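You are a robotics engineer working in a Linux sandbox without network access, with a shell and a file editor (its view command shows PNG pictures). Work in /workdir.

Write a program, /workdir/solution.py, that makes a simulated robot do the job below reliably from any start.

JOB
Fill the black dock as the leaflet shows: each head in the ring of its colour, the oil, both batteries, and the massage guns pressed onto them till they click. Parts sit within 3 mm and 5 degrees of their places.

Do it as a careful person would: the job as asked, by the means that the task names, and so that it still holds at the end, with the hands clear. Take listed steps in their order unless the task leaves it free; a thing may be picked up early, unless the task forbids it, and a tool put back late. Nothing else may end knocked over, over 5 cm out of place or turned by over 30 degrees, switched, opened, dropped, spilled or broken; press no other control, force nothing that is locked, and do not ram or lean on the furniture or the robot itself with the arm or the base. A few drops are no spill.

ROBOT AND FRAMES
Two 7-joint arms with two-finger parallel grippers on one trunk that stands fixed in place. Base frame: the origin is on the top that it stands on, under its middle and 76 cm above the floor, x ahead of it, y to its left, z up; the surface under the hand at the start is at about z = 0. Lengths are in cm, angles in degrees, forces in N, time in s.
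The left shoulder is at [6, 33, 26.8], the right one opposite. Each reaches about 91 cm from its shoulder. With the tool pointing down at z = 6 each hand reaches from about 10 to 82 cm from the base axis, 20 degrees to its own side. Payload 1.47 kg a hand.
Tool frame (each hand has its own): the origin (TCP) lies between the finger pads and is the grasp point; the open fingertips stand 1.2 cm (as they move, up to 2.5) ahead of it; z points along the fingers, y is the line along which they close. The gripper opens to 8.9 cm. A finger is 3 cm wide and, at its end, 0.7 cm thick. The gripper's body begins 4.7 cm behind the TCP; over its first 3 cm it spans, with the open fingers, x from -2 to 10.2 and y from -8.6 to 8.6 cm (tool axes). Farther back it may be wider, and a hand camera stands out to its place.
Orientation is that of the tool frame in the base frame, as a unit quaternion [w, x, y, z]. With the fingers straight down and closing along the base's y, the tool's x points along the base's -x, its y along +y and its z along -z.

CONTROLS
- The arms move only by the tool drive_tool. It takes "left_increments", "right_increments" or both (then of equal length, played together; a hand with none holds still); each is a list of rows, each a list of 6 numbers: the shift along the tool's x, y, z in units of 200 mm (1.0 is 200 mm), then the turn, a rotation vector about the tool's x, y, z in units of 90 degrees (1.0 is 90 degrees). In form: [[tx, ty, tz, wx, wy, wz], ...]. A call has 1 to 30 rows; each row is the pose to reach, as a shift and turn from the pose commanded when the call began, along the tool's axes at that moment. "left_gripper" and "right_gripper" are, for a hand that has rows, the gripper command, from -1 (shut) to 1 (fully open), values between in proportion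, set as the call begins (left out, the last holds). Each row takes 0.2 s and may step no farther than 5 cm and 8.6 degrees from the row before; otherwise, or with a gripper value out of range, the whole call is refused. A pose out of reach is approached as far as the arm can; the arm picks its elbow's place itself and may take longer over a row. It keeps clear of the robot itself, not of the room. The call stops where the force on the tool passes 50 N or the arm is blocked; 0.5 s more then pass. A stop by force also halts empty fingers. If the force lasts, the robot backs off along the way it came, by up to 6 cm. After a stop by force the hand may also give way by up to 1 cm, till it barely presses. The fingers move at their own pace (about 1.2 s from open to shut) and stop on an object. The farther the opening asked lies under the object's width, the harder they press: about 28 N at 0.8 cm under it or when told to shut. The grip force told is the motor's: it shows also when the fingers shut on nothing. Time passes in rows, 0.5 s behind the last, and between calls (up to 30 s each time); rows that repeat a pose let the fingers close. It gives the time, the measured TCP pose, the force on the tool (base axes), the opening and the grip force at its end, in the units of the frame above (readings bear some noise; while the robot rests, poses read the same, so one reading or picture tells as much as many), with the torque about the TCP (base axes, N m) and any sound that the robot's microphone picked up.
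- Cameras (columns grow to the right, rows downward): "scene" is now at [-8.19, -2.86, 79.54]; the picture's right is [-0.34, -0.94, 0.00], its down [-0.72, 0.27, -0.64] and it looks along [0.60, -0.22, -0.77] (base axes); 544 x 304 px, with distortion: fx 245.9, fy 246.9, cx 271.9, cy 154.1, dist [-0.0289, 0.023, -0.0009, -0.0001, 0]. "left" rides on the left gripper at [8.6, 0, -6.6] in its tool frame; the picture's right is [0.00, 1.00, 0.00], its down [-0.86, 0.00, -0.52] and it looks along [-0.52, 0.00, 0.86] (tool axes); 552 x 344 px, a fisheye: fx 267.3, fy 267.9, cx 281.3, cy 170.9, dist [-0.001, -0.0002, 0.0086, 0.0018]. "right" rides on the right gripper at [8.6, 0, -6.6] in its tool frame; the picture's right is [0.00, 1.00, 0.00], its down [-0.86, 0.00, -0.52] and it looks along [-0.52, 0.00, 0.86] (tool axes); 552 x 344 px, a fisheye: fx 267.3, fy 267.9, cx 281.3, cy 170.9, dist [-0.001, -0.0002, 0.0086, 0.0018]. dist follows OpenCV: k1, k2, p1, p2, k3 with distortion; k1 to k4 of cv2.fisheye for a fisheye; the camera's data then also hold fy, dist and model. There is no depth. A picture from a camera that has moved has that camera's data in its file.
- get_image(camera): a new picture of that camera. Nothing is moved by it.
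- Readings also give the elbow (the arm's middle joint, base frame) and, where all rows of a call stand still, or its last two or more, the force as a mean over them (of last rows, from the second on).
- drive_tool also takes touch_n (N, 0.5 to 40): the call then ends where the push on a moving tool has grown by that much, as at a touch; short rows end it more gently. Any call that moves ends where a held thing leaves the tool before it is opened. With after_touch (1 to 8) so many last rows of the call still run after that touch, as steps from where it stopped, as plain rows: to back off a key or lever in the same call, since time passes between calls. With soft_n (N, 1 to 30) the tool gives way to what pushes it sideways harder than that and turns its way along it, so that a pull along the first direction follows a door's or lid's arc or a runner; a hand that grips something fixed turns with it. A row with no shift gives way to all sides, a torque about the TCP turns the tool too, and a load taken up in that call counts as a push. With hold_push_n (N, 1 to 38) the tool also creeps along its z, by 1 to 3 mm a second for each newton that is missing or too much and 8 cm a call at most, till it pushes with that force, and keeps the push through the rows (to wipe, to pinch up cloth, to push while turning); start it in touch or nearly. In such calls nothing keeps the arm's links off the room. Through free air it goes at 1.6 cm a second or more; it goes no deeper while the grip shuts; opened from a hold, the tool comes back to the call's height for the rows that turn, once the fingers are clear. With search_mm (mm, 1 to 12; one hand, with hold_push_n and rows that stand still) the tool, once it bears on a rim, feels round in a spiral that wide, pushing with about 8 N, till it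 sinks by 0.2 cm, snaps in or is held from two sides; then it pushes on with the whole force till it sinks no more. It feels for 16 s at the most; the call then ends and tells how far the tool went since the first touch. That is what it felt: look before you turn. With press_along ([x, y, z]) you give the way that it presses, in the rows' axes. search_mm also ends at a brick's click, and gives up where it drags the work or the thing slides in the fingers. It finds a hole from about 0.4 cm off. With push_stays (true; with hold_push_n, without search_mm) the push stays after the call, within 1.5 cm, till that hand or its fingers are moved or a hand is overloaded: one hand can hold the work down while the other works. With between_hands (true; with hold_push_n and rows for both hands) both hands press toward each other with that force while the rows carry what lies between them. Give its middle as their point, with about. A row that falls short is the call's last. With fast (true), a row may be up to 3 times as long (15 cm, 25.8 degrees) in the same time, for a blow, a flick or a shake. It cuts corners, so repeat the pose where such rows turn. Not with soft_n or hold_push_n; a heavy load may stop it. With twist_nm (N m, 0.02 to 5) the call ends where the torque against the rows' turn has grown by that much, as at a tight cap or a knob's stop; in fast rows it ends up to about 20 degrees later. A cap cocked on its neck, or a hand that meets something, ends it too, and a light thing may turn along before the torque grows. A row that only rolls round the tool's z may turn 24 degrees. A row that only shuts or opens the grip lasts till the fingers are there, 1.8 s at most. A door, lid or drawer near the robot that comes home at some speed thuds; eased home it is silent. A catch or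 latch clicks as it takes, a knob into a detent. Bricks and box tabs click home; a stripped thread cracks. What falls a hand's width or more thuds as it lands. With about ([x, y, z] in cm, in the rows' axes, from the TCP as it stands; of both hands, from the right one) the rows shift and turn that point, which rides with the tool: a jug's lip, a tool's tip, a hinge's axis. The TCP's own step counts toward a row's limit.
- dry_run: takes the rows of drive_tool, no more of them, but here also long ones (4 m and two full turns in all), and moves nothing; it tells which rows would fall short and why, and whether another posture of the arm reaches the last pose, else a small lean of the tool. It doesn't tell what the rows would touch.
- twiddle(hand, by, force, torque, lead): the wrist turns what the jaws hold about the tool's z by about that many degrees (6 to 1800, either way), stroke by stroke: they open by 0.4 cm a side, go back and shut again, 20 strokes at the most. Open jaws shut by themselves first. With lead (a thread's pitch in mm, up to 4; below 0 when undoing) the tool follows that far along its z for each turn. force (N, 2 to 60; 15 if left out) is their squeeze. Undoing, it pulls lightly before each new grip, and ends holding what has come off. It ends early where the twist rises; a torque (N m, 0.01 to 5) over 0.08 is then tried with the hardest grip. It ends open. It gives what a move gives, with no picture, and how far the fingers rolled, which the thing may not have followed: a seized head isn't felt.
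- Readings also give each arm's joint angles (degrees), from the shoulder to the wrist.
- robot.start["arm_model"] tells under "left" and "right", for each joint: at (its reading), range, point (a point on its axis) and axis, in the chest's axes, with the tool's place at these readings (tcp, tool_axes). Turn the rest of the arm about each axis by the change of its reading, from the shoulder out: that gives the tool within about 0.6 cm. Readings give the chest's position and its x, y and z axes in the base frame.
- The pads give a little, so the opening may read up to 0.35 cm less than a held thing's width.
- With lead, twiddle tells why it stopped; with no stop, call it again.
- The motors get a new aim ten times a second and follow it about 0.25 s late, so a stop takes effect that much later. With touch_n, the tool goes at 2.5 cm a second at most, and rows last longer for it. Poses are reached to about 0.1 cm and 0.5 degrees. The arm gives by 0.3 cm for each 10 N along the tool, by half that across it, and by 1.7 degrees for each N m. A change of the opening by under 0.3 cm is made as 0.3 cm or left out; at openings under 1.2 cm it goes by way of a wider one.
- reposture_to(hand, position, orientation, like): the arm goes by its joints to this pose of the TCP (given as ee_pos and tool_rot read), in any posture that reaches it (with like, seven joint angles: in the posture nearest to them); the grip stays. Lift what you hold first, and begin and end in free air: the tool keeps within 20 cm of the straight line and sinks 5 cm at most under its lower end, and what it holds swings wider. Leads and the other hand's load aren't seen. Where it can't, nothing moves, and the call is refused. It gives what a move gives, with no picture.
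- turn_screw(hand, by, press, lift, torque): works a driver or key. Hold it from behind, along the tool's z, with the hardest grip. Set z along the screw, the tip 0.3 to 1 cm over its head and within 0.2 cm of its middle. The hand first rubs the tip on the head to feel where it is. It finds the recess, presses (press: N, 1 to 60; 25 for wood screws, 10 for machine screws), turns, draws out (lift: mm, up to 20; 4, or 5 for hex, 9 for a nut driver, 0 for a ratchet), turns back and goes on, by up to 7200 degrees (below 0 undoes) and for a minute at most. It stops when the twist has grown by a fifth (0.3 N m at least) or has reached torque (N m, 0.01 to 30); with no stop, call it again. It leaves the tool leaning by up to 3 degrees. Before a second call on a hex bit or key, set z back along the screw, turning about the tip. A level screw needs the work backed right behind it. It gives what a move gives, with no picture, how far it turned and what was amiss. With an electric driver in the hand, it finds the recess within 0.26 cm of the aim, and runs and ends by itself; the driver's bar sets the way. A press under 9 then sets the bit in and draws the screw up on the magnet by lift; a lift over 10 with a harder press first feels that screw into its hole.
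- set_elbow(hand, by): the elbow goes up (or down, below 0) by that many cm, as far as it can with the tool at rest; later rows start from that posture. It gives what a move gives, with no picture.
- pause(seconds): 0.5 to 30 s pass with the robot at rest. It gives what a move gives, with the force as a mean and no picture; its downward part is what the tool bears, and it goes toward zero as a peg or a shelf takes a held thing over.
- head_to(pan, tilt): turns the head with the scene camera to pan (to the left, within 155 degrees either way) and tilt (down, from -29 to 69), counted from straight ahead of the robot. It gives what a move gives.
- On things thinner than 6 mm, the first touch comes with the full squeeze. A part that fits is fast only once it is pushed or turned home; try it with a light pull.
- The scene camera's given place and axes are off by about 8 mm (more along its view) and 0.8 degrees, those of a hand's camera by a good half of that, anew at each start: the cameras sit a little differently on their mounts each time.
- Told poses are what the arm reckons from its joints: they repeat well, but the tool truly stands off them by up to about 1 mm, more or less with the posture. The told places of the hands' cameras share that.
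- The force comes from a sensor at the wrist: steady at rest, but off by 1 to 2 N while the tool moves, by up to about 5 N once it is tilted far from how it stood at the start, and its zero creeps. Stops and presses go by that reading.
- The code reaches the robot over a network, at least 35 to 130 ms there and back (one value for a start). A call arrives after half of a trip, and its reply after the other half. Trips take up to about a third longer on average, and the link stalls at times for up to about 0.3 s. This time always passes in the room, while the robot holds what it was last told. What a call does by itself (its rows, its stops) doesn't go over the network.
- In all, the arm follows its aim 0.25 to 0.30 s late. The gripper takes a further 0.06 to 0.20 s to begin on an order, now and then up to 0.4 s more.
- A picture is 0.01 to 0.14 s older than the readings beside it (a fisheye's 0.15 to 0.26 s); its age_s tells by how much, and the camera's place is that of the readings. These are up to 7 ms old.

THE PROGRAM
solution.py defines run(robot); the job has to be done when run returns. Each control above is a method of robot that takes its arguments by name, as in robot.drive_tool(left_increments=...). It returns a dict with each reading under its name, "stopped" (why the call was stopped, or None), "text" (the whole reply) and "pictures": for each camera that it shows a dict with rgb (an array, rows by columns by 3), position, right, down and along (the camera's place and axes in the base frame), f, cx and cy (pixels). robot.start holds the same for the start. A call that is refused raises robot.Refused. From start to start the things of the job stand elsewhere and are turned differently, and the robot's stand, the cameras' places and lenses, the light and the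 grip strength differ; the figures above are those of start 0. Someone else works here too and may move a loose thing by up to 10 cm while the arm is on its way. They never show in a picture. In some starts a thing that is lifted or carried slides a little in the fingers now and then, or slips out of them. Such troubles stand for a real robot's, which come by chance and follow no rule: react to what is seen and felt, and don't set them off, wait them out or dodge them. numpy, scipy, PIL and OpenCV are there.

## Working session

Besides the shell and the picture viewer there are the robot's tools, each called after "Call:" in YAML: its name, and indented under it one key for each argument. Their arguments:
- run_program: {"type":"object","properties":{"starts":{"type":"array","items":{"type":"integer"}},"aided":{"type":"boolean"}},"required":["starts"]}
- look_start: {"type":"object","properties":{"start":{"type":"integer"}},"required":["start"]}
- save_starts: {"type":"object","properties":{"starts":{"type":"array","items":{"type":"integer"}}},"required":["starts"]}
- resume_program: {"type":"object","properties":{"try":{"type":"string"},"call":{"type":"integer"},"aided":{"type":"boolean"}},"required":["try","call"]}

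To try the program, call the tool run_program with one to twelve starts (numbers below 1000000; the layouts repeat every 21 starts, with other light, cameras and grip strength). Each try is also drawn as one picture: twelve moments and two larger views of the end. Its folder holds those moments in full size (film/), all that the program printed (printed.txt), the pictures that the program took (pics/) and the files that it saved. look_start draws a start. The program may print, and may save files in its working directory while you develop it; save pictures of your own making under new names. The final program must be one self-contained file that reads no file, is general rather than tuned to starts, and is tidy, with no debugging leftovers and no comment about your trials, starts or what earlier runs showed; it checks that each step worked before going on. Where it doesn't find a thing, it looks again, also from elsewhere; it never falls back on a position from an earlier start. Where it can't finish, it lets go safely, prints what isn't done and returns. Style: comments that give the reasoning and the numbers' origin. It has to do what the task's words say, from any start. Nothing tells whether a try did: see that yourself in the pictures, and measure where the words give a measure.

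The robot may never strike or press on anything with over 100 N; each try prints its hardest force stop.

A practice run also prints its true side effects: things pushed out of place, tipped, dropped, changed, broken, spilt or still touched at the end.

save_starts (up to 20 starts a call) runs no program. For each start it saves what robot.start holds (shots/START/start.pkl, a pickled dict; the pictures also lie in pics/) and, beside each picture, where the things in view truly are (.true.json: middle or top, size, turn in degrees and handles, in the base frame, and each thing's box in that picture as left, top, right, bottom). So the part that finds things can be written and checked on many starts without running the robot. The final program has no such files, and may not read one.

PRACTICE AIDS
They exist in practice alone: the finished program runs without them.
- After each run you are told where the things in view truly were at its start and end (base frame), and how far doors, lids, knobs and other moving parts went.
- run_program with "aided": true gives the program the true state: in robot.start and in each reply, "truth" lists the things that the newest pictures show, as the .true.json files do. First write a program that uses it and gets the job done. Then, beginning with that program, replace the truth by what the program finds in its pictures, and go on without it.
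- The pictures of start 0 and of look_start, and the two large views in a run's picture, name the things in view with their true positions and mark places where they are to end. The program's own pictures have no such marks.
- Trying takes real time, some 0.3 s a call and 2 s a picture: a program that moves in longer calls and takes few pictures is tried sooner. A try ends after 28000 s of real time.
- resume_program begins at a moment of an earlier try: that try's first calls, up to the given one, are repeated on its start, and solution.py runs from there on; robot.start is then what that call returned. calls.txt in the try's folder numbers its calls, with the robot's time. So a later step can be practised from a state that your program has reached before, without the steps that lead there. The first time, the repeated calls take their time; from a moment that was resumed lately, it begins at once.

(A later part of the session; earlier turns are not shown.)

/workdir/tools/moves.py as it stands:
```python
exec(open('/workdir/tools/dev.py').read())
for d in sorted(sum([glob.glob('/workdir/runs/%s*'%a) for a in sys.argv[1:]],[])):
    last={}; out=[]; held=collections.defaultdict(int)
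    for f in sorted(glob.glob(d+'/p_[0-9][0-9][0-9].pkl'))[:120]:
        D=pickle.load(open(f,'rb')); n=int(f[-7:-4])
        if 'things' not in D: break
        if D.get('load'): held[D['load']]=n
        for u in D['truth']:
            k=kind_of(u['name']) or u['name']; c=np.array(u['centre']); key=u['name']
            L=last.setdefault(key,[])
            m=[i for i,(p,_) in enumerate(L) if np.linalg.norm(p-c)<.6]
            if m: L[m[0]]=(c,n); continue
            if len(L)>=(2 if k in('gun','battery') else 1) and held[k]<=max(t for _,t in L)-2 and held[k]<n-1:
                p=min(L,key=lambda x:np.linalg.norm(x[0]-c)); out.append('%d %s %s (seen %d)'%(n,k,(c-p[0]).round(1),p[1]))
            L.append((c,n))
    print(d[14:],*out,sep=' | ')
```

Call:
run_program:
  starts: [125,145,137,139,140,130,128,142]
  aided: true

```text
start 125: the program ran to its end; ended at 815 s after 351 calls; force stops 0; side effects: none; picture: runs/030_start125/film.png
truly, at the start (base frame, cm): massage gun dock middle [60.0, -20.8, 1.4], turned -81.0 degrees; ball massage head middle [66.6, 0.8, 3.9], turned 90.0 degrees; flat massage head middle [66.7, 16.8, 3.0], turned 90.0 degrees; bullet massage head middle [66.9, -41.8, 3.8], turned 89.0 degrees; fork massage head middle [66.7, 8.8, 3.6], turned 90.0 degrees; wedge massage head middle [66.6, -57.8, 3.6], turned 89.0 degrees; cushion massage head middle [66.8, -49.8, 3.5], turned 89.0 degrees; massage oil bottle middle [58.3, -39.0, 5.4], turned 89.0 degrees; gun battery middle [57.9, -60.0, 4.1], turned 89.0 degrees; gun battery middle [58.1, 19.2, 4.1], turned 90.0 degrees; massage gun middle [58.1, -49.5, 6.0], turned 179.0 degrees; massage gun middle [58.0, 8.7, 6.0], turned 0.0 degrees; table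 box left latch middle [36.3, 37.7, 11.9], turned to 148.0 degrees (shut 0.0, open 150.0); storage box middle [36.0, 55.0, 8.0], turned 91.0 degrees; table box right latch middle [35.7, 72.3, 11.9], turned to 148.0 degrees (shut 0.0, open 150.0); green t-shirt middle [58.7, 53.0, 3.0], its own corners (two of the hem, then the upper outer ends) [[66.4, 50.9, 0.2], [59.8, 55.9, 0.5], [59.9, 61.6, 0.1], [64.2, 44.1, 0.1]], the middle of its top edge [48.8, 55.5, 0.9], 18% lying open
truly, at the end (base frame, cm): massage gun dock middle [60.0, -20.8, 1.4], turned -81.0 degrees; ball massage head middle [51.7, -14.5, 4.3], turned 92.0 degrees; flat massage head middle [52.9, -22.0, 3.4], turned 53.0 degrees; bullet massage head middle [54.1, -29.4, 4.2], turned 111.0 degrees; fork massage head middle [57.4, -13.6, 4.0], turned 97.0 degrees; wedge massage head middle [58.6, -21.0, 4.0], turned 99.0 degrees; cushion massage head middle [59.8, -28.4, 3.9], turned 138.0 degrees; massage oil bottle middle [65.9, -19.8, 5.8], turned 153.0 degrees; gun battery middle [64.7, -12.3, 4.5], turned -81.0 degrees; gun battery middle [67.1, -27.2, 4.5], turned -81.0 degrees; massage gun middle [66.6, -27.2, 11.9], turned -81.0 degrees; massage gun middle [64.2, -12.4, 11.9], turned -80.0 degrees; table box left latch middle [36.3, 37.7, 11.9], turned to 148.0 degrees (shut 0.0, open 150.0); storage box middle [36.0, 55.0, 8.0], turned 91.0 degrees; green t-shirt middle [58.7, 53.0, 3.0], its own corners (two of the hem, then the upper outer ends) [[66.4, 50.9, 0.2], [59.8, 55.9, 0.5], [59.9, 61.6, 0.1], [64.2, 44.1, 0.1]], the middle of its top edge [48.8, 55.5, 0.9], 18% lying open; left massage gun parts tray middle [62.1, -49.7, 1.0], turned 89.0 degrees
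truly, parts that move: table box left latch turns from 0 (shut) to 150 (open) degrees: 148 at the start, 148 to 148 on the way, 148 at the end; table box right latch turns from 0 (shut) to 150 (open) degrees: 148 at the start, 148 to 148 on the way, 148 at the end
Looking again: stopped in row 12 (right hand): the held thing left the tool; the commanded pose is now the measured one
The dock is filled and both guns have clicked.
[c351 t815 r873] end

start 145: the program ran to its end; ended at 655 s after 303 calls; force stops 0; side effects: none; picture: runs/030_start145/film.png
truly, at the start (base frame, cm): massage gun dock middle [57.9, -25.6, 1.4], turned 89.0 degrees; ball massage head middle [65.7, -5.9, 3.9], turned 88.0 degrees; flat massage head middle [66.2, 10.1, 3.0], turned 88.0 degrees; bullet massage head middle [66.4, -45.6, 3.8], turned 93.0 degrees; fork massage head middle [64.2, 0.6, 3.6], turned -166.0 degrees; wedge massage head middle [67.4, -61.5, 3.6], turned 93.0 degrees; cushion massage head middle [66.9, -53.6, 3.5], turned 93.0 degrees; massage oil bottle middle [57.6, -43.5, 5.4], turned 93.0 degrees; gun battery middle [58.8, -64.5, 4.1], turned 93.0 degrees; gun battery middle [57.6, 12.8, 4.1], turned 88.0 degrees; massage gun middle [58.2, -54.0, 6.0], turned -177.0 degrees; massage gun middle [57.3, 2.3, 6.0], turned -2.0 degrees; massage gun dock leaflet middle [23.0, -18.3, 13.3], turned 88.0 degrees; right massage gun parts tray middle [61.3, 2.3, 1.0], turned 88.0 degrees; tee shirt middle [16.4, -56.0, 2.2], its own corners (two of the hem, then the upper outer ends) [[-9.1, -44.6, 0.3], [-9.0, -60.9, 0.9], [25.4, -65.5, 3.5], [26.5, -45.3, 4.6]], the middle of its top edge [38.5, -56.4, 0.8], 34% lying open; table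 box left latch middle [36.3, 32.7, 11.9], turned to 148.0 degrees (shut 0.0, open 150.0)
truly, at the end (base frame, cm): massage gun dock middle [57.9, -25.6, 1.4], turned 89.0 degrees; ball massage head middle [65.0, -33.2, 4.3], turned 56.0 degrees; flat massage head middle [65.2, -25.7, 3.4], turned 70.0 degrees; bullet massage head middle [65.3, -18.2, 4.2], turned 118.0 degrees; fork massage head middle [59.1, -33.0, 4.0], turned 89.0 degrees; wedge massage head middle [59.4, -25.6, 4.0], turned 89.0 degrees; cushion massage head middle [59.5, -18.0, 3.9], turned 121.0 degrees; massage oil bottle middle [52.0, -25.4, 5.8], turned 145.0 degrees; gun battery middle [52.2, -18.0, 4.5], turned -91.0 degrees; gun battery middle [51.7, -33.0, 4.5], turned 89.0 degrees; massage gun middle [52.2, -33.0, 11.9], turned 89.0 degrees; massage gun middle [52.7, -18.0, 11.9], turned 88.0 degrees; table box left latch middle [36.3, 32.7, 11.9], turned to 148.0 degrees (shut 0.0, open 150.0); storage box middle [36.0, 50.0, 8.0], turned 91.0 degrees; green t-shirt middle [58.7, 48.0, 3.0], its own corners (two of the hem, then the upper outer ends) [[66.4, 45.9, 0.2], [59.8, 50.9, 0.5], [59.9, 56.6, 0.1], [64.2, 39.1, 0.1]], the middle of its top edge [48.8, 50.5, 0.9], 18% lying open; left massage gun parts tray middle [62.2, -53.8, 1.0], turned 93.0 degrees
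truly, parts that move: table box left latch turns from 0 (shut) to 150 (open) degrees: 148 at the start, 148 to 148 on the way, 148 at the end
The dock is filled and both guns have clicked.
[c303 t655 r727] end

start 137: the program ran to its end; ended at 631 s after 287 calls; force stops 0; side effects: none; picture: runs/030_start137/film.png
truly, at the start (base frame, cm): massage gun dock middle [56.8, -20.0, 1.4], turned 178.0 degrees; ball massage head middle [66.0, -1.4, 3.9], turned 92.0 degrees; flat massage head middle [65.5, 14.5, 3.0], turned 92.0 degrees; bullet massage head middle [67.0, -44.1, 3.8], turned 88.0 degrees; fork massage head middle [65.8, 6.6, 3.6], turned 92.0 degrees; wedge massage head middle [66.4, -60.1, 3.6], turned 88.0 degrees; cushion massage head middle [66.2, -49.3, 3.5], turned 13.0 degrees; massage oil bottle middle [58.4, -41.2, 5.4], turned 88.0 degrees; gun battery middle [57.7, -62.1, 4.1], turned 88.0 degrees; gun battery middle [56.7, 16.6, 4.1], turned 92.0 degrees; massage gun middle [58.0, -51.7, 6.0], turned 178.0 degrees; massage gun middle [57.1, 6.1, 6.0], turned 2.0 degrees; right massage gun parts tray middle [61.1, 6.4, 1.0], turned 92.0 degrees; left massage gun parts tray middle [62.0, -51.9, 1.0], turned 88.0 degrees; tee shirt middle [16.4, -51.0, 2.2], its own corners (two of the hem, then the upper outer ends) [[-9.1, -39.6, 0.3], [-9.0, -55.9, 0.9], [25.4, -60.5, 3.5], [26.5, -40.3, 4.6]], the middle of its top edge [38.5, -51.4, 0.8], 34% lying open; massage gun dock leaflet middle [23.3, -13.8, 13.3], turned 88.0 degrees
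truly, at the end (base frame, cm): massage gun dock middle [56.8, -20.0, 1.4], turned 178.0 degrees; ball massage head middle [64.6, -13.0, 4.3], turned 105.0 degrees; flat massage head middle [57.1, -12.8, 3.4], turned 39.0 degrees; bullet massage head middle [49.5, -12.5, 4.2], turned 148.0 degrees; fork massage head middle [64.4, -18.8, 4.0], turned 178.0 degrees; wedge massage head middle [56.9, -18.5, 4.0], turned 179.0 degrees; cushion massage head middle [49.4, -18.4, 3.9], turned -17.0 degrees; massage oil bottle middle [56.7, -25.9, 5.8], turned 150.0 degrees; gun battery middle [64.2, -26.1, 4.5], turned 178.0 degrees; gun battery middle [49.2, -25.8, 4.5], turned -2.0 degrees; massage gun middle [64.2, -25.6, 11.9], turned 179.0 degrees; massage gun middle [49.2, -25.3, 11.9], turned 179.0 degrees; table box left latch middle [36.3, 37.7, 11.9], turned to 148.0 degrees (shut 0.0, open 150.0); storage box middle [36.0, 55.0, 8.0], turned 91.0 degrees; green t-shirt middle [58.7, 53.0, 3.0], its own corners (two of the hem, then the upper outer ends) [[66.4, 50.9, 0.2], [59.8, 55.9, 0.5], [59.9, 61.6, 0.1], [64.2, 44.1, 0.1]], the middle of its top edge [48.8, 55.5, 0.9], 18% lying open; left massage gun parts tray middle [62.0, -51.9, 1.0], turned 88.0 degrees
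truly, parts that move: table box left latch turns from 0 (shut) to 150 (open) degrees: 148 at the start, 148 to 148 on the way, 148 at the end
The dock is filled and both guns have clicked.
[c287 t630 r702] end

start 139: the program ran to its end; ended at 686 s after 306 calls; force stops 0; side effects: none; picture: runs/030_start139/film.png
truly, at the start (base frame, cm): massage gun dock middle [56.3, -26.0, 1.4], turned 86.0 degrees; ball massage head middle [61.2, -5.3, 3.9], turned 85.0 degrees; flat massage head middle [62.5, 10.7, 3.0], turned 85.0 degrees; bullet massage head middle [61.3, -48.7, 3.8], turned 91.0 degrees; fork massage head middle [61.9, 2.7, 3.6], turned 85.0 degrees; wedge massage head middle [61.7, -64.7, 3.6], turned 91.0 degrees; cushion massage head middle [59.1, -57.9, 3.5], turned -35.0 degrees; massage oil bottle middle [52.6, -46.3, 5.4], turned 91.0 degrees; gun battery middle [53.0, -67.3, 4.1], turned 91.0 degrees; gun battery middle [54.1, 13.8, 4.1], turned 85.0 degrees; massage gun middle [52.8, -56.8, 6.0], turned -179.0 degrees; massage gun middle [52.5, -1.2, 3.0], turned -26.0 degrees; right massage gun parts tray middle [57.2, 3.1, 1.0], turned 85.0 degrees; massage gun dock leaflet middle [25.2, -16.3, 13.3], turned 83.0 degrees; left massage gun parts tray middle [56.8, -56.8, 1.0], turned 91.0 degrees; table box left latch middle [31.3, 32.7, 11.9], turned to 148.0 degrees (shut 0.0, open 150.0)
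truly, at the end (base frame, cm): massage gun dock middle [56.3, -26.0, 1.4], turned 86.0 degrees; ball massage head middle [63.1, -33.9, 4.3], turned 83.0 degrees; flat massage head middle [63.5, -26.4, 3.4], turned 57.0 degrees; bullet massage head middle [64.0, -18.9, 4.2], turned 124.0 degrees; fork massage head middle [57.3, -33.5, 4.0], turned 88.0 degrees; wedge massage head middle [57.7, -26.1, 4.0], turned 86.0 degrees; cushion massage head middle [58.3, -18.6, 3.9], turned -20.0 degrees; massage oil bottle middle [50.3, -25.6, 5.8], turned 146.0 degrees; gun battery middle [50.8, -18.1, 4.5], turned -93.0 degrees; gun battery middle [49.9, -33.0, 4.5], turned 86.0 degrees; massage gun middle [50.4, -33.0, 11.9], turned 87.0 degrees; massage gun middle [51.3, -18.1, 11.9], turned 87.0 degrees; table box left latch middle [31.3, 32.7, 11.9], turned to 148.0 degrees (shut 0.0, open 150.0); storage box middle [31.0, 50.0, 8.0], turned 91.0 degrees; green t-shirt middle [53.7, 48.0, 3.0], its own corners (two of the hem, then the upper outer ends) [[61.4, 45.9, 0.2], [54.8, 50.9, 0.5], [54.9, 56.6, 0.1], [59.2, 39.1, 0.1]], the middle of its top edge [43.8, 50.5, 0.9], 18% lying open; left massage gun parts tray middle [56.8, -56.8, 1.0], turned 91.0 degrees
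truly, parts that move: table box left latch turns from 0 (shut) to 150 (open) degrees: 148 at the start, 148 to 148 on the way, 148 at the end
Looking again: no way to press a gun
The dock is filled and both guns have clicked.
[c306 t686 r763] end

start 140: the program ran to its end; ended at 668 s after 307 calls; force stops 0; side effects: none; picture: runs/030_start140/film.png
truly, at the start (base frame, cm): massage gun dock middle [57.1, -21.2, 1.4], turned 86.0 degrees; ball massage head middle [64.4, -1.2, 3.9], turned 90.0 degrees; flat massage head middle [64.3, 14.8, 3.0], turned 90.0 degrees; bullet massage head middle [66.7, -41.7, 3.8], turned 90.0 degrees; fork massage head middle [64.3, 6.8, 3.6], turned 90.0 degrees; wedge massage head middle [66.7, -57.7, 3.6], turned 90.0 degrees; cushion massage head middle [65.9, -47.0, 3.5], turned -123.0 degrees; massage oil bottle middle [58.0, -39.1, 5.4], turned 90.0 degrees; gun battery middle [58.0, -60.1, 4.1], turned 90.0 degrees; gun battery middle [55.6, 17.1, 4.1], turned 90.0 degrees; massage gun middle [58.0, -49.6, 6.0], turned 180.0 degrees; massage gun middle [58.1, 1.1, 2.6], turned 61.0 degrees; right massage gun parts tray middle [59.6, 6.8, 1.0], turned 90.0 degrees; massage gun dock leaflet middle [23.0, -8.5, 13.3], turned 96.0 degrees; tee shirt middle [16.4, -51.0, 2.2], its own corners (two of the hem, then the upper outer ends) [[-9.1, -39.6, 0.3], [-9.0, -55.9, 0.9], [25.4, -60.5, 3.5], [26.5, -40.3, 4.6]], the middle of its top edge [38.5, -51.4, 0.8], 34% lying open; table box left latch middle [36.3, 37.7, 11.9], turned to 148.0 degrees (shut 0.0, open 150.0)
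truly, at the end (base frame, cm): massage gun dock middle [57.1, -21.2, 1.4], turned 86.0 degrees; ball massage head middle [63.9, -29.2, 4.3], turned 81.0 degrees; flat massage head middle [64.3, -21.7, 3.4], turned 66.0 degrees; bullet massage head middle [64.8, -14.3, 4.2], turned 108.0 degrees; fork massage head middle [58.1, -28.7, 4.0], turned 90.0 degrees; wedge massage head middle [58.5, -21.3, 4.0], turned 86.0 degrees; cushion massage head middle [59.1, -13.9, 3.9], turned -133.0 degrees; massage oil bottle middle [51.1, -20.8, 5.8], turned 145.0 degrees; gun battery middle [51.7, -13.4, 4.5], turned -94.0 degrees; gun battery middle [50.7, -28.3, 4.5], turned 86.0 degrees; massage gun middle [51.2, -28.3, 11.9], turned 86.0 degrees; massage gun middle [52.2, -13.4, 11.9], turned 86.0 degrees; table box left latch middle [36.3, 37.7, 11.9], turned to 148.0 degrees (shut 0.0, open 150.0); storage box middle [36.0, 55.0, 8.0], turned 91.0 degrees; green t-shirt middle [58.7, 53.0, 3.0], its own corners (two of the hem, then the upper outer ends) [[66.4, 50.9, 0.2], [59.8, 55.9, 0.5], [59.9, 61.6, 0.1], [64.2, 44.1, 0.1]], the middle of its top edge [48.8, 55.5, 0.9], 18% lying open; left massage gun parts tray middle [62.0, -49.7, 1.0], turned 90.0 degrees
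truly, parts that move: table box left latch turns from 0 (shut) to 150 (open) degrees: 148 at the start, 148 to 148 on the way, 148 at the end
Looking again: no way to press a gun
The dock is filled and both guns have clicked.
[c307 t668 r743] end

start 130: the program ran to its end; ended at 727 s after 311 calls; force stops 0; side effects: none; picture: runs/030_start130/film.png
truly, at the start (base frame, cm): massage gun dock middle [55.4, -18.3, 1.4], turned -1.0 degrees; ball massage head middle [66.7, -0.3, 3.9], turned 90.0 degrees; flat massage head middle [66.7, 15.7, 3.0], turned 90.0 degrees; bullet massage head middle [66.2, -39.4, 3.8], turned 92.0 degrees; fork massage head middle [63.9, 9.4, 3.6], turned 112.0 degrees; wedge massage head middle [66.8, -55.4, 3.6], turned 92.0 degrees; cushion massage head middle [65.9, -50.0, 3.5], turned -166.0 degrees; massage oil bottle middle [57.4, -37.1, 5.4], turned 92.0 degrees; gun battery middle [58.2, -58.1, 4.1], turned 92.0 degrees; gun battery middle [58.0, 18.1, 4.1], turned 90.0 degrees; massage gun middle [57.8, -47.6, 6.0], turned -178.0 degrees; massage gun middle [58.0, 7.6, 6.0], turned 0.0 degrees; sports vest middle [18.0, -80.7, 3.7], its own corners (two of the hem, then the upper outer ends) [[38.6, -84.7, 0.2], [-4.3, -78.4, 0.9], [8.7, -81.5, 4.1], [31.2, -84.8, 4.0]], the middle of its top edge [20.4, -82.1, 7.2], 30% lying open; shorts middle [16.1, -70.9, 1.0], its own corners (two of the hem, then the upper outer ends) [[42.3, -80.6, 0.2], [37.3, -57.5, 0.2], [-9.2, -63.8, 1.4], [-3.7, -83.6, 0.2]], the middle of its top edge [-7.2, -72.0, 0.6], 49% lying open; tee shirt middle [16.4, -51.0, 2.2], its own corners (two of the hem, then the upper outer ends) [[-9.1, -39.6, 0.3],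 [-9.0, -55.9, 0.9], [25.4, -60.5, 3.5], [26.5, -40.3, 4.6]], the middle of its top edge [38.5, -51.4, 0.8], 34% lying open; massage gun dock leaflet middle [24.0, -12.0, 13.3], turned 93.0 degrees
truly, at the end (base frame, cm): massage gun dock middle [55.4, -18.3, 1.4], turned -1.0 degrees; ball massage head middle [47.7, -25.4, 4.3], turned 105.0 degrees; flat massage head middle [55.2, -25.6, 3.4], turned 97.0 degrees; bullet massage head middle [62.8, -25.6, 4.2], turned 140.0 degrees; fork massage head middle [47.9, -19.6, 4.0], turned -2.0 degrees; wedge massage head middle [55.4, -19.8, 4.0], turned 178.0 degrees; cushion massage head middle [62.9, -19.8, 3.9], turned -119.0 degrees; massage oil bottle middle [55.5, -12.3, 5.8], turned 171.0 degrees; gun battery middle [62.9, -12.5, 4.5], turned 179.0 degrees; gun battery middle [48.0, -12.3, 4.5], turned -1.0 degrees; massage gun middle [47.9, -12.8, 11.9], turned -1.0 degrees; massage gun middle [62.9, -13.0, 11.9], turned -1.0 degrees; table box left latch middle [36.3, 37.7, 11.9], turned to 148.0 degrees (shut 0.0, open 150.0); storage box middle [36.0, 55.0, 8.0], turned 91.0 degrees; green t-shirt middle [58.7, 53.0, 3.0], its own corners (two of the hem, then the upper outer ends) [[66.4, 50.9, 0.2], [59.8, 55.9, 0.5], [59.9, 61.6, 0.1], [64.2, 44.1, 0.1]], the middle of its top edge [48.8, 55.5, 0.9], 18% lying open; left massage gun parts tray middle [61.6, -47.6, 1.0], turned 92.0 degrees
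truly, parts that move: table box left latch turns from 0 (shut) to 150 (open) degrees: 148 at the start, 148 to 148 on the way, 148 at the end
The dock is filled and both guns have clicked.
[c311 t726 r804] end

start 128: the program ran to its end; ended at 753 s after 344 calls; force stops 0; side effects: none; picture: runs/030_start128/film.png
truly, at the start (base frame, cm): massage gun dock middle [59.1, -20.3, 1.4], turned 86.0 degrees; ball massage head middle [64.7, 0.2, 3.9], turned 92.0 degrees; flat massage head middle [64.2, 16.2, 3.0], turned 92.0 degrees; bullet massage head middle [67.7, -44.6, 3.8], turned 81.0 degrees; fork massage head middle [64.5, 8.2, 3.6], turned 92.0 degrees; wedge massage head middle [65.1, -60.4, 3.6], turned 81.0 degrees; cushion massage head middle [64.7, -51.5, 3.5], turned 58.0 degrees; massage oil bottle middle [59.5, -40.6, 5.4], turned 81.0 degrees; gun battery middle [56.1, -61.3, 4.1], turned 81.0 degrees; gun battery middle [55.4, 18.3, 4.1], turned 92.0 degrees; massage gun middle [57.8, -51.0, 6.0], turned 171.0 degrees; massage gun middle [56.8, 2.7, 3.0], turned 4.0 degrees; left massage gun parts tray middle [61.8, -51.7, 1.0], turned 81.0 degrees; right massage gun parts tray middle [59.8, 8.0, 1.0], turned 92.0 degrees; tee shirt middle [16.4, -51.0, 2.2], its own corners (two of the hem, then the upper outer ends) [[-9.1, -39.6, 0.3], [-9.0, -55.9, 0.9], [25.4, -60.5, 3.5], [26.5, -40.3, 4.6]], the middle of its top edge [38.5, -51.4, 0.8], 34% lying open; massage gun dock leaflet middle [25.2, -14.5, 13.3], turned 88.0 degrees
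truly, at the end (base frame, cm): massage gun dock middle [59.1, -20.3, 1.4], turned 86.0 degrees; ball massage head middle [65.7, -28.3, 4.3], turned 96.0 degrees; flat massage head middle [66.2, -20.9, 3.4], turned 17.0 degrees; bullet massage head middle [66.9, -13.3, 4.2], turned 101.0 degrees; fork massage head middle [60.0, -27.8, 4.0], turned 86.0 degrees; wedge massage head middle [60.4, -20.4, 4.0], turned 86.0 degrees; cushion massage head middle [61.1, -12.9, 3.9], turned 109.0 degrees; massage oil bottle middle [53.2, -19.8, 5.8], turned 139.0 degrees; gun battery middle [53.7, -12.4, 4.5], turned -94.0 degrees; gun battery middle [52.5, -27.3, 4.5], turned 85.0 degrees; massage gun middle [53.0, -27.3, 11.9], turned 85.0 degrees; massage gun middle [54.2, -12.4, 11.9], turned 85.0 degrees; table box left latch middle [36.3, 37.7, 11.9], turned to 148.0 degrees (shut 0.0, open 150.0); storage box middle [36.0, 55.0, 8.0], turned 91.0 degrees; green t-shirt middle [58.7, 53.0, 3.0], its own corners (two of the hem, then the upper outer ends) [[66.4, 50.9, 0.2], [59.8, 55.9, 0.5], [59.9, 61.6, 0.1], [64.2, 44.1, 0.1]], the middle of its top edge [48.8, 55.5, 0.9], 18% lying open; left massage gun parts tray middle [61.7, -51.7, 1.0], turned 81.0 degrees
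truly, parts that move: table box left latch turns from 0 (shut) to 150 (open) degrees: 148 at the start, 148 to 148 on the way, 148 at the end
The dock is filled and both guns have clicked.
[c344 t753 r816] end

start 142: the program ran to its end; ended at 842 s after 366 calls; force stops 0; side effects: none; picture: runs/030_start142/film.png
truly, at the start (base frame, cm): massage gun dock middle [62.1, -20.2, 1.4], turned 95.0 degrees; ball massage head middle [65.3, 1.8, 3.9], turned 87.0 degrees; flat massage head middle [66.0, 17.8, 3.0], turned 87.0 degrees; bullet massage head middle [65.5, -44.4, 3.8], turned 93.0 degrees; fork massage head middle [65.6, 9.9, 3.6], turned 87.0 degrees; wedge massage head middle [66.4, -60.3, 3.6], turned 93.0 degrees; cushion massage head middle [64.8, -49.6, 3.5], turned -81.0 degrees; massage oil bottle middle [56.7, -42.3, 5.4], turned 93.0 degrees; gun battery middle [57.9, -63.2, 4.1], turned 93.0 degrees; gun battery middle [57.4, 20.6, 4.1], turned 87.0 degrees; massage gun middle [57.3, -52.7, 6.0], turned -177.0 degrees; massage gun middle [57.0, 6.4, 3.0], turned -20.0 degrees; sports vest middle [18.0, -80.7, 3.7], its own corners (two of the hem, then the upper outer ends) [[38.6, -84.7, 0.2], [-4.3, -78.4, 0.9], [8.7, -81.5, 4.1], [31.2, -84.8, 4.0]], the middle of its top edge [20.4, -82.1, 7.2], 30% lying open; shorts middle [16.1, -70.9, 1.0], its own corners (two of the hem, then the upper outer ends) [[42.3, -80.6, 0.2], [37.3, -57.5, 0.2], [-9.2, -63.8, 1.4], [-3.7, -83.6, 0.2]], the middle of its top edge [-7.2, -72.0, 0.6], 49% lying open; massage gun dock leaflet middle [26.1, -7.3, 13.3], turned 88.0 degrees; tee shirt middle [16.4, -51.0, 2.2], its own corners (two of the hem, then the upper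 outer ends) [[-9.1, -39.6, 0.3], [-9.0, -55.9, 0.9], [25.4, -60.5, 3.5], [26.5, -40.3, 4.6]], the middle of its top edge [38.5, -51.4, 0.8], 34% lying open
truly, at the end (base frame, cm): massage gun dock middle [61.8, -19.4, 1.4], turned 97.0 degrees; ball massage head middle [69.9, -25.9, 4.3], turned 106.0 degrees; flat massage head middle [69.0, -18.4, 3.4], turned 26.0 degrees; bullet massage head middle [68.1, -11.0, 4.2], turned 126.0 degrees; fork massage head middle [64.2, -26.6, 4.0], turned 97.0 degrees; wedge massage head middle [63.2, -19.2, 4.0], turned 97.0 degrees; cushion massage head middle [62.4, -11.7, 3.9], turned -109.0 degrees; massage oil bottle middle [56.0, -20.1, 5.8], turned 155.0 degrees; gun battery middle [55.0, -12.8, 4.5], turned -83.0 degrees; gun battery middle [56.9, -27.6, 4.5], turned -83.0 degrees; massage gun middle [57.4, -27.6, 11.9], turned 97.0 degrees; massage gun middle [55.5, -12.7, 11.9], turned 99.0 degrees; table box left latch middle [36.3, 37.7, 11.9], turned to 148.0 degrees (shut 0.0, open 150.0); storage box middle [36.0, 55.0, 8.0], turned 91.0 degrees; green t-shirt middle [58.7, 53.0, 3.0], its own corners (two of the hem, then the upper outer ends) [[66.4, 50.9, 0.2], [59.8, 55.9, 0.5], [59.9, 61.6, 0.1], [64.2, 44.1, 0.1]], the middle of its top edge [48.8, 55.5, 0.9], 18% lying open; left massage gun parts tray middle [61.2, -52.6, 1.0], turned 93.0 degrees
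truly, parts that move: table box left latch turns from 0 (shut) to 150 (open) degrees: 148 at the start, 148 to 148 on the way, 148 at the end
The dock is filled and both guns have clicked.
[c366 t842 r915] end
```

```bash
cd /workdir; cat tools/lg.sh; grep -n "gun\|press\|STOP\|dock" runs/030_start142/log.txt | grep -v "check\|found\|search" | tail -50 | cut -c1-230; python tools/moves.py 030
```

```text
sed -e 's/drive_tool STOP stopped in row \([0-9]*\).*HEARD/stop r\1/' -e 's/ t[0-9]* r[0-9]*\]/]/' "$1" | grep -v "stop r.* None" | grep -v "\] \(put\|fetch\|recover\) " | cut -c1-${2:-260}
50:[c73 t186 r229]    drive_tool STOP stopped in row 30 (right hand): the force on the tool changed by as much as was asked; the commanded pose now lies on the row's line, as far along as the tool got HEARD None F [-0.6 -0.2  0.5]
69:[c103 t246 r288]    drive_tool STOP stopped in row 30 (right hand): the force on the tool changed by as much as was asked; the commanded pose now lies on the row's line, as far along as the tool got HEARD None F [-0.9  0.1  0.6
81:[c121 t290 r342]    drive_tool STOP stopped in row 30 (right hand): the force on the tool changed by as much as was asked; the commanded pose now lies on the row's line, as far along as the tool got HEARD None F [-0.4 -0.2  0.5
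93:[c139 t329 r386]    drive_tool STOP stopped in row 19 (right hand): the force on the tool changed by as much as was asked; the commanded pose now lies on the row's line, as far along as the tool got HEARD None F [-1.6 -0.1 -0.6
112:[c169 t405 r467]    drive_tool STOP stopped in row 30 (right hand): the force on the tool changed by as much as was asked; the commanded pose now lies on the row's line, as far along as the tool got HEARD None F [-0.1 -0.5  0.
124:[c187 t441 r505]    drive_tool STOP stopped in row 29 (right hand): the force on the tool changed by as much as was asked; the commanded pose now lies on the row's line, as far along as the tool got HEARD None F [-0.4 -0.2  0.
136:[c206 t486 r547]    drive_tool STOP stopped in row 29 (right hand): the force on the tool changed by as much as was asked; the commanded pose now lies on the row's line, as far along as the tool got HEARD None F [-0.7 -0.3 -0.
148:[c224 t526 r590]    drive_tool STOP stopped in row 29 (right hand): the force on the tool changed by as much as was asked; the commanded pose now lies on the row's line, as far along as the tool got HEARD None F [-1.5 -0.5  0.
161:[c243 t564 r633]    drive_tool STOP stopped in row 29 (right hand): the force on the tool changed by as much as was asked; the commanded pose now lies on the row's line, as far along as the tool got HEARD None F [-0.2 -0.4  0.
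164:[c247 t568 r638] fetch r gun
166:[c250 t578 r649] take r gun [54.9  6.7  4.7] y159 l1 c0.49 q[-22.  -6.   2. 102.   0.  84. -20.]
169:[c259 t601 r667]  hold 60 gun ['0.90', '0.90', '0.60', '0.46', '0.48'] d [-0.04  0.23 -0.01] rot [ 0. -0.  0.] w3.99 err[-0.04 -0.27  0.  ] y3 t91/91
171:[c263 t611 r678]  hold 61 gun ['0.93', '0.93', '0.96', '0.93', '0.97'] d [-0.03 -0.02  0.01] rot [ 0. -0.  0.] w3.99 err[ 0.24 -0.02 -0.04] y-36 t90/90
173:[c263 t611 r678] lower r gun [ 46.3 -34.1   4.2] y-90 l0 c1.08 SPOT q[-14.   2.  12. 142.  -0.  36. -91.]
174:[c265 t619 r687]    drive_tool STOP stopped in row 30 (right hand): the force on the tool changed by as much as was asked; the commanded pose now lies on the row's line, as far along as the tool got HEARD None F [-0.4 -0.1 -2.
182:[c280 t649 r713] fetch r gun
184:[c283 t659 r720] take r gun [ 46.3 -34.2   3.2] y90 l25 c0.44 q[-13.  -6.  -6. 102.  -1.  84. -19.]
187:[c292 t678 r739]  hold 67 gun ['0.83', '0.83', '0.94', '0.28', '0.94'] d [ 0.14  0.06 -0.3 ] rot [-0.  -4.2  0.4] w3.99 err[-0.06  0.06  0.4 ] y-4 t82/85
190:[c297 t693 r761]  hold 68 gun ['0.89', '0.57', '0.52', '0.87', '0.27'] d [0.04 0.04 0.01] rot [-0.  0.  0.] w3.99 err[-0.07  0.39  0.07] y-1 t0/2
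192:[c297 t693 r761] lower r gun [ 54.9 -11.9  10.4] y-83 l56 c0.51 q[ 16.  50.  40.  79. -64. 111. -34.]
193:[c299 t701 r773]    drive_tool STOP stopped in row 29 (right hand): the force on the tool changed by as much as was asked; the commanded pose now lies on the row's line, as far along as the tool got HEARD None F [-1.6  0.1 -3.
197:[c304 t708 r780] press r 9
199:[c311 t729 r799]    drive_tool STOP stopped in row 21 (right hand): the force on the tool changed by as much as was asked; the commanded pose now lies on the row's line, as far along as the tool got HEARD None F [-0.4 -0.2  0.
201:[c312 t730 r801]    press F [ 0.2 -0.6  4.1] [ 55.19 -12.6   20.01]
202:[c313 t732 r803]    press F [-1.1 -0.3  8.2] [ 55.32 -12.61  20.  ]
203:[c314 t733 r806]    press F [-1.1  0.1 12.1] [ 55.32 -12.64  19.99]
204:[c315 t734 r808]    press F [-0.6 -0.6 16.2] [ 55.25 -12.54  19.97]
205:[c316 t735 r811]    press F [-0.5  0.  20. ] [ 55.29 -12.59  19.96]
206:[c317 t736 r813]    drive_tool STOP None HEARD snap F [-2.9 -0.8 23.5] w 0.0 [ 55.24 -12.62  19.87]
207:[c317 t736 r813]    press F [-2.9 -0.8 23.5] [ 55.24 -12.62  19.87]
208:[c318 t740 r817]    press F [-0.1 -0.2  0. ] [ 54.87 -12.83  23.23]
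209:[c319 t742 r819] fetch r gun
210:[c319 t742 r820] take r gun [ 57.4 -53.4   8.7] y-87 l15 c1.60 q[ 22.  11.   1. 102.  -0.  67. 106.]
213:[c329 t763 r839]  hold 72 gun ['0.79', '0.79', '0.39', '0.36', '0.28'] d [ 0.06  0.08 -0.03] rot [-0.  0. -0.] w4.98 err[0.03 0.02 0.03] y-1 t0/1
215:[c332 t771 r848]  hold 73 gun ['0.66', '0.66', '0.37', '0.34', '0.31'] d [-0.05  0.09  0.12] rot [-0.  0.  0.] w4.98 err[-0.07 -0.09 -0.01] y-0 t0/1
217:[c332 t771 r848] lower r gun [ 56.8 -27.6  14.7] y-173 l15 c1.49 q[ 7. 22. -1. 93.  0. 79. -0.]
218:[c334 t779 r858]    drive_tool STOP stopped in row 29 (right hand): the force on the tool changed by as much as was asked; the commanded pose now lies on the row's line, as far along as the tool got HEARD None F [ 0.8 -0.3 -1.
221:[c338 t784 r862] press r 10
223:[c344 t800 r875]    drive_tool STOP stopped in row 22 (right hand): the force on the tool changed by as much as was asked; the commanded pose now lies on the row's line, as far along as the tool got HEARD None F [-0.5 -0.2  1.
225:[c345 t801 r877]    press F [-0.1 -0.4  4.4] [ 56.98 -27.68  20.  ]
226:[c346 t802 r879]    press F [-1.5 -0.4  8.9] [ 57.14 -27.69  19.99]
227:[c347 t804 r881]    press F [-1.3 -0.4 12.9] [ 57.08 -27.7   19.96]
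228:[c348 t805 r883]    press F [-1.8 -0.3 17.3] [ 57.1  -27.7   19.95]
229:[c349 t806 r885]    press F [-1.6 -0.3 21.3] [ 57.06 -27.68  19.95]
230:[c350 t807 r887]    press F [-1.5 -0.2 24.9] [ 57.11 -27.74  19.93]
231:[c351 t809 r889]    press F [-0.9 -0.2 27.4] [ 57.04 -27.66  19.93]
232:[c352 t810 r891]    drive_tool STOP None HEARD snap F [-3.8 -0.2 31.2] w 0.0 [ 57.04 -27.7   19.87]
233:[c352 t810 r891]    press F [-3.8 -0.2 31.2] [ 57.04 -27.7   19.87]
234:[c353 t813 r895]    press F [-0.1 -0.1  0.1] [ 56.56 -27.76  22.61]
238:The dock is filled and both guns have clicked.
030_start125 | 45 battery [-0.8 -0.6  0. ] (seen 44)
030_start128
030_start130
030_start137
030_start139
030_start140
030_start142 | 35 dock [-0.3  0.8  0. ] (seen 34) | 35 bullet [-0.5  1.1  0. ] (seen 34) | 35 fork [0.1 0.8 0. ] (seen 34) | 35 wedge [-0.3  0.8  0. ] (seen 34) | 35 cushion [-0.6  0.8  0. ] (seen 34)
030_start145
```

```bash
cd /workdir; grep -n -B6 -A12 "no way to press" runs/030_start139/log.txt | cut -c1-200; grep -n -B8 -A14 "Looking again" runs/030_start125/log.txt | cut -c1-250
```

```text
154-[c235 t540 r621]    drive_tool STOP stopped in row 29 (left hand): the force on the tool changed by as much as was asked; the commanded pose now lies on the row's line, as far along as the tool go
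155-[c235 t540 r621]  feel left 0.94 F [-0.2 -0.7 -2.3] off [-0.01 -0.    0.94]
156-[c239 t544 r625]  check [55] dock 0.63/1 d0.11 a0.4 err[0.04 0.05 0.02] y1 t0/0 | wedge 0.89/1 d0.10 a2.5  | fork 0.68/1 d0.15 a1.5  | bullet 1.00/1 d0.10 a0.4  | flat 0.89/1 d0.11 a0.2  | gun 0.9
157-[c240 t546 r626]    elbow [ -10.   55.   39.  106.   88.   57. -157.] [   8.   47.   17.  107.   99.   72. -156.]
158-[c240 t546 r626] press l 9
159-[c241 t548 r628] go_home l 
160:Looking again: no way to press a gun
161-[c245 t562 r638] recover r 
162-[c247 t565 r640] press r 9
163-[c251 t573 r647]  check [56] cushion 0.91/1 d0.15 a0.1  | wedge 0.91/1 d0.04 a0.3  | bullet 1.00/1 d0.09 a0.0  | flat 0.79/1 d0.06 a0.0  | oil 0.99/1 d0.10 a0.1  | gun 0.95/1 d0.19 a0.3 err[-0.03 
164-[c253 t579 r652]    drive_tool STOP stopped in row 22 (right hand): the force on the tool changed by as much as was asked; the commanded pose now lies on the row's line, as far along as the tool g
165-[c253 t579 r652]  feel left 0.75 F [-0.7 -0.5  0.7] off [0.07 0.04 0.75]
166-[c254 t580 r654]    press F [-0.8 -0.5  4.9] [ 50.83 -18.12  19.96]
167-[c255 t582 r656]    press F [-1.4 -0.6  9.6] [ 50.85 -18.12  19.96]
168-[c256 t583 r658]    press F [-1.9 -0.8 14.1] [ 50.88 -18.08  19.95]
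169-[c257 t584 r660]    press F [-1.8 -0.4 18.4] [ 50.91 -18.06  19.92]
170-[c258 t585 r662]    press F [-1.4 -0.5 22.8] [ 50.89 -18.06  19.9 ]
171-[c259 t586 r664]    press F [-1.2  0.1 25.7] [ 50.85 -18.08  19.89]
172-[c260 t588 r666]    drive_tool STOP None HEARD snap F [-2.5 -0.7 28.7] w 0.0 [ 50.73 -18.16  19.85]
123-[c185 t453 r524]    drive_tool STOP stopped in row 30 (right hand): the force on the tool changed by as much as was asked; the commanded pose now lies on the row's line, as far along as the tool got HEARD None F [0.  0.  0.8] w 3.29 [ 65.99 -19.8
124-[c185 t453 r524]  feel left 0.85 F [0.  0.  0.8] off [ 0.05 -0.05  0.85]
125-[c189 t457 r529]  check [43] wedge 0.98/1 d0.09 a0.7  | flat 0.93/1 d0.13 a0.2  | oil 0.93/1 d0.10 a0.5 err[ 0.01 -0.    0.01] y0 t0/0
126-[c189 t457 r529] fetch r battery
127-[c189 t457 r531] take r battery [ 57.8 -60.1   6. ] y90 l0 c1.60 q[ -0.  33.  16.  87. -10.  61.   9.]
128-[c192 t467 r537]  check [44] battery 0.65/1 d0.07 a0.8 err[-0.08 -0.01 -0.09] y0 t0/0 | gun 0.98/1 d0.08 a0.2  | tray 0.83/1 d0.56 a0.2 
129-[c194 t473 r540]  feel left -0.04 F [ 0.  -0.1  0.6] off [ 0.01 -0.02 -0.04]
130-[c196 t477 r544]    drive_tool STOP stopped in row 12 (right hand): the held thing left the tool; the commanded pose is now the measured one HEARD None F [ 0.4 -0.1  1.6] w 2.45 [ 57.89 -60.06  10.16]
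131:Looking again: stopped in row 12 (right hand): the held thing left the tool; the commanded pose is now the measured one
132-[c196 t477 r544] recover r 
133-[c200 t485 r550] survey r 
134-[c209 t502 r565]  search [45, 46, 47] [ 58. -60.   3.] not:  hunches []
135-      found battery 0.61 [ 57.08 -60.63   4.01] yaw 92 tilt 0 err[-0.02 -0.03 -0.09] y-1 t0/0 
136-[c209 t502 r565]  check [45, 46, 47] gun 0.80/3 d0.03 a0.3 err[-0.09 -0.1  -0.05] y0 t0/0 | tray 0.76/3 d0.46 a0.2 err[-0.19 -0.13 -0.05] y0 t0/0 | battery 0.59/3 d0.00 a0.2 err[-0.02 -0.03 -0.09] y-1 t0/0
137-[c209 t502 r565] fetch r battery
138-[c209 t502 r566] take r battery [ 57.1 -60.6   6. ] y92 l0 c1.60 q[-17.   9.  -1. 112. -12.  42. -28.]
139-[c212 t513 r575]  check [48] gun 0.98/1 d0.10 a0.3  | tray 0.84/1 d0.54 a0.3  | battery 0.71/1 d0.07 a0.1 err[-0.01  0.04 -0.09] y-1 t0/0
140-[c214 t518 r578]  feel left 0.03 F [ 0.1 -0.1  0.5] off [ 0.02 -0.02  0.03]
141-[c218 t524 r586]  hold 49 battery ['0.88', '0.88', '0.76', '0.86', '0.80'] d [-0.04  0.07 -0.04] rot [-0. -0.  0.] w4.01 err[-0.1   0.08  0.  ] y0 t0/1
142-[c218 t524 r586] put r 
143-[c222 t536 r600]  hold 50 battery ['0.75', '0.75', '0.74', '0.73', '0.75'] d [ 0.04 -0.07 -0.01] rot [-0.  0.  0.] w4.01 err[ 0.04 -0.05  0.09] y-1 t0/1
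144-[c222 t536 r600]  check [50] fork 0.96/1 d0.05 a2.1  | flat 0.97/1 d0.07 a0.0  | ball 0.98/1 d0.05 a0.3 
145-[c222 t536 r600] lower r battery [ 64.7 -12.5   6.3] y-81 l0 c1.06 q[  3.  38.  22.  86. -16.  58. -71.]
```

```bash
cd /workdir; sh tools/lg.sh runs/030_start142/log.txt 260 | sed -n 68,100p
```

```text
[c119] lower r bullet [ 68.7 -12.    6. ] y-160 l0 c0.80 q[23. 46. -6. 71.  5. 63. -3.]
[c121]  feel left 0.77 F [-0.4 -0.2  0.5] off [0.04 0.02 0.77]
[c125]  check [31] dock 0.83/1 d0.01 a0.1 err[-0.02  0.01  0.02] y-1 t0/0 | ball 0.94/1 d0.02 a0.1  | cushion 0.86/1 d0.05 a0.2  | fork 0.80/1 d0.05 a0.6  | bullet 1.00/1 d0.03 a0.1 err[ 0.07 -0.04  0.05] y0 t0/0
[c125] take r flat [65.6 17.4  5.8] y-149 l30 c1.25 q[22. 44. -6. 70.  4. 67. -3.]
[c128]  check [32] ball 0.91/1 d0.30 a0.0  | flat 1.00/1 d0.05 a0.3 err[ 0.05 -0.08 -0.01] y-0 t0/0 | tray 0.83/1 d0.06 a0.7 
[c130]  feel left 0.05 F [-1.3 -0.2  0.1] off [-0.07 -0.05  0.01]
[c134]  hold 33 flat ['0.97', '0.97', '0.80', '0.97', '0.92'] d [0.09 0.12 0.02] rot [-0.  0. -0.] w3.80 err[ 0.02 -0.1   0.05] y-0 t0/1
[c137]  hold 34 flat ['0.95', '0.95', '0.52', '0.92', '0.51'] d [0.02 0.   0.05] rot [ 0.  0. -0.] w3.76 err[-0.05 -0.12 -0.07] y-0 t0/1
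[c137]  check [34] fork 0.93/1 d0.10 a0.2 
[c137] lower r flat [ 68.6 -19.1   6.3] y155 l30 c0.69 q[ 46.  35. -33. 108.  -8.  21.  54.]
[c139]  feel left 2.41 F [-1.6 -0.1 -0.6] off [-0.04 -0.01  2.41]
[c140]    SEARCH time: 340.6 left_ee_pos: [44.97, 40.02, 35.98] left_tool_rot: [0.001, 1.0, -0.002, 0.001] left_wrist_force: [0.3, -0.2, -0.1] left_mean force: [0.2, -0.03, -0.06] left_wrist_torque: [0.02, 0.04, -0.01] left_width: 8.89 left_finger_force: 0.0 l
[c144]  check [35] wedge 0.45/1 d0.74 a2.2  | fork 0.70/1 d0.78 a1.9  | LOST flat 0.05/1 d0.19 a0.1 err[ 0.18 -0.99 -0.02] y0 t0/0
[c145]    elbow [ 54.  29. -38. 114. -11.  22.  58.] [ 48.  28. -31. 113. -19.  23.  64.]
[c145] survey r 
[c146]    elbow [ 48.  28. -31. 113. -19.  23.  64.] [ 31.  25. -13. 112. -36.  27.  75.]
[c155]  search [36, 37, 38] [ 69. -20.   3.] not:  hunches []
      found flat 0.87 [ 69.03 -18.42   3.4 ] yaw 8 tilt 0 err[ 0.03 -0.02  0.  ] y0 t0/0 
[c155]  check [36, 37, 38] dock 0.84/3 d0.86 a2.0 err[0.04 0.09 0.02] y-0 t0/0 | cushion 0.83/2 d1.02 a2.1 err[ 0.12  0.06 -0.1 ] y0 t0/0 | wedge 0.92/3 d0.93 a1.1 err[0.07 0.08 0.05] y-1 t0/0 | fork 0.89/3 d0.93 a1.0 err[-0.1   0.02  0.03] y-1 t0/0 | bullet 0
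[c155] take r ball [65.1  1.7  5.7] y168 l0 c1.60 q[  6.  41.  17.  60.  -7.  80. -72.]
[c158]  check [39] gun 0.87/1 d0.09 a0.6  | ball 1.00/1 d0.09 a0.1 err[-0.07 -0.06 -0.06] y-0 t0/0 | cushion 0.93/1 d0.11 a0.1  | tray 0.85/1 d0.16 a0.6  | bullet 0.80/1 d0.19 a0.1 
[c160]  feel left -0.02 F [-0.4 -0.2 -0.1] off [ 0.04 -0.04 -0.02]
[c164]  hold 40 ball ['0.94', '0.94', '0.94', '0.94', '0.42'] d [0.  0.1 0. ] rot [ 0. -0.  0.] w4.07 err[ 0.03 -0.07  0.02] y-0 t0/1
[c167]  hold 41 ball ['0.90', '0.90', '0.94', '0.91', '0.94'] d [ 0.02  0.   -0.02] rot [ 0.  0. -0.] w4.07 err[ 0.09 -0.12 -0.01] y-0 t0/1
[c167]  check [41] dock 0.90/1 d0.14 a0.0 err[0.16 0.01 0.02] y-0 t0/0 | cushion 0.85/1 d0.21 a0.1  | bullet 0.95/1 d0.22 a0.1  | flat 0.98/1 d0.22 a0.3 
[c167] lower r ball [ 69.9 -25.9   6.1] y-173 l0 c0.96 q[ 7. 41. -0. 79.  0. 60. -1.]
[c169]  feel left 0.81 F [-0.1 -0.5  0.8] off [ 0.02 -0.    0.81]
[c173]  check [42] dock 0.85/1 d0.04 a0.0 err[0.12 0.   0.02] y-0 t0/0 | cushion 0.92/1 d0.07 a0.2  | fork 0.93/1 d0.07 a0.8  | bullet 0.97/1 d0.01 a0.1  | flat 1.00/1 d0.06 a0.7  | ball 1.00/1 d0.09 a0.0 err[ 0.06 -0.06  0.01] y0 t0/0
[c173] take r oil [ 56.7 -42.3   6.5] y138 l0 c1.32 q[ 6. 39. -0. 77.  0. 63. -0.]
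[c176]  check [43] oil 0.70/1 d0.13 a2.4 err[-0.03 -0.07 -0.02] y0 t0/0 | gun 0.98/1 d0.14 a0.1  | fork 0.95/1 d0.12 a0.4 
[c178]  feel left 0.08 F [-0.3  0.   0.4] off [0.   0.08 0.08]
[c182]  hold 44 oil ['0.67', '0.67', '0.66', '0.71', '0.66'] d [-0.03  0.14  0.13] rot [ 0. -0. -0.] w3.23 err[-0.03 -0.12 -0.12] y-0 t0/0
[c185]  hold 45 oil ['0.89', '0.89', '0.87', '0.88', '0.87'] d [-0.03  0.01 -0.04] rot [-0. -0.  0.] w3.23 err[ 0.07 -0.09  0.01] y-0 t0/0
```

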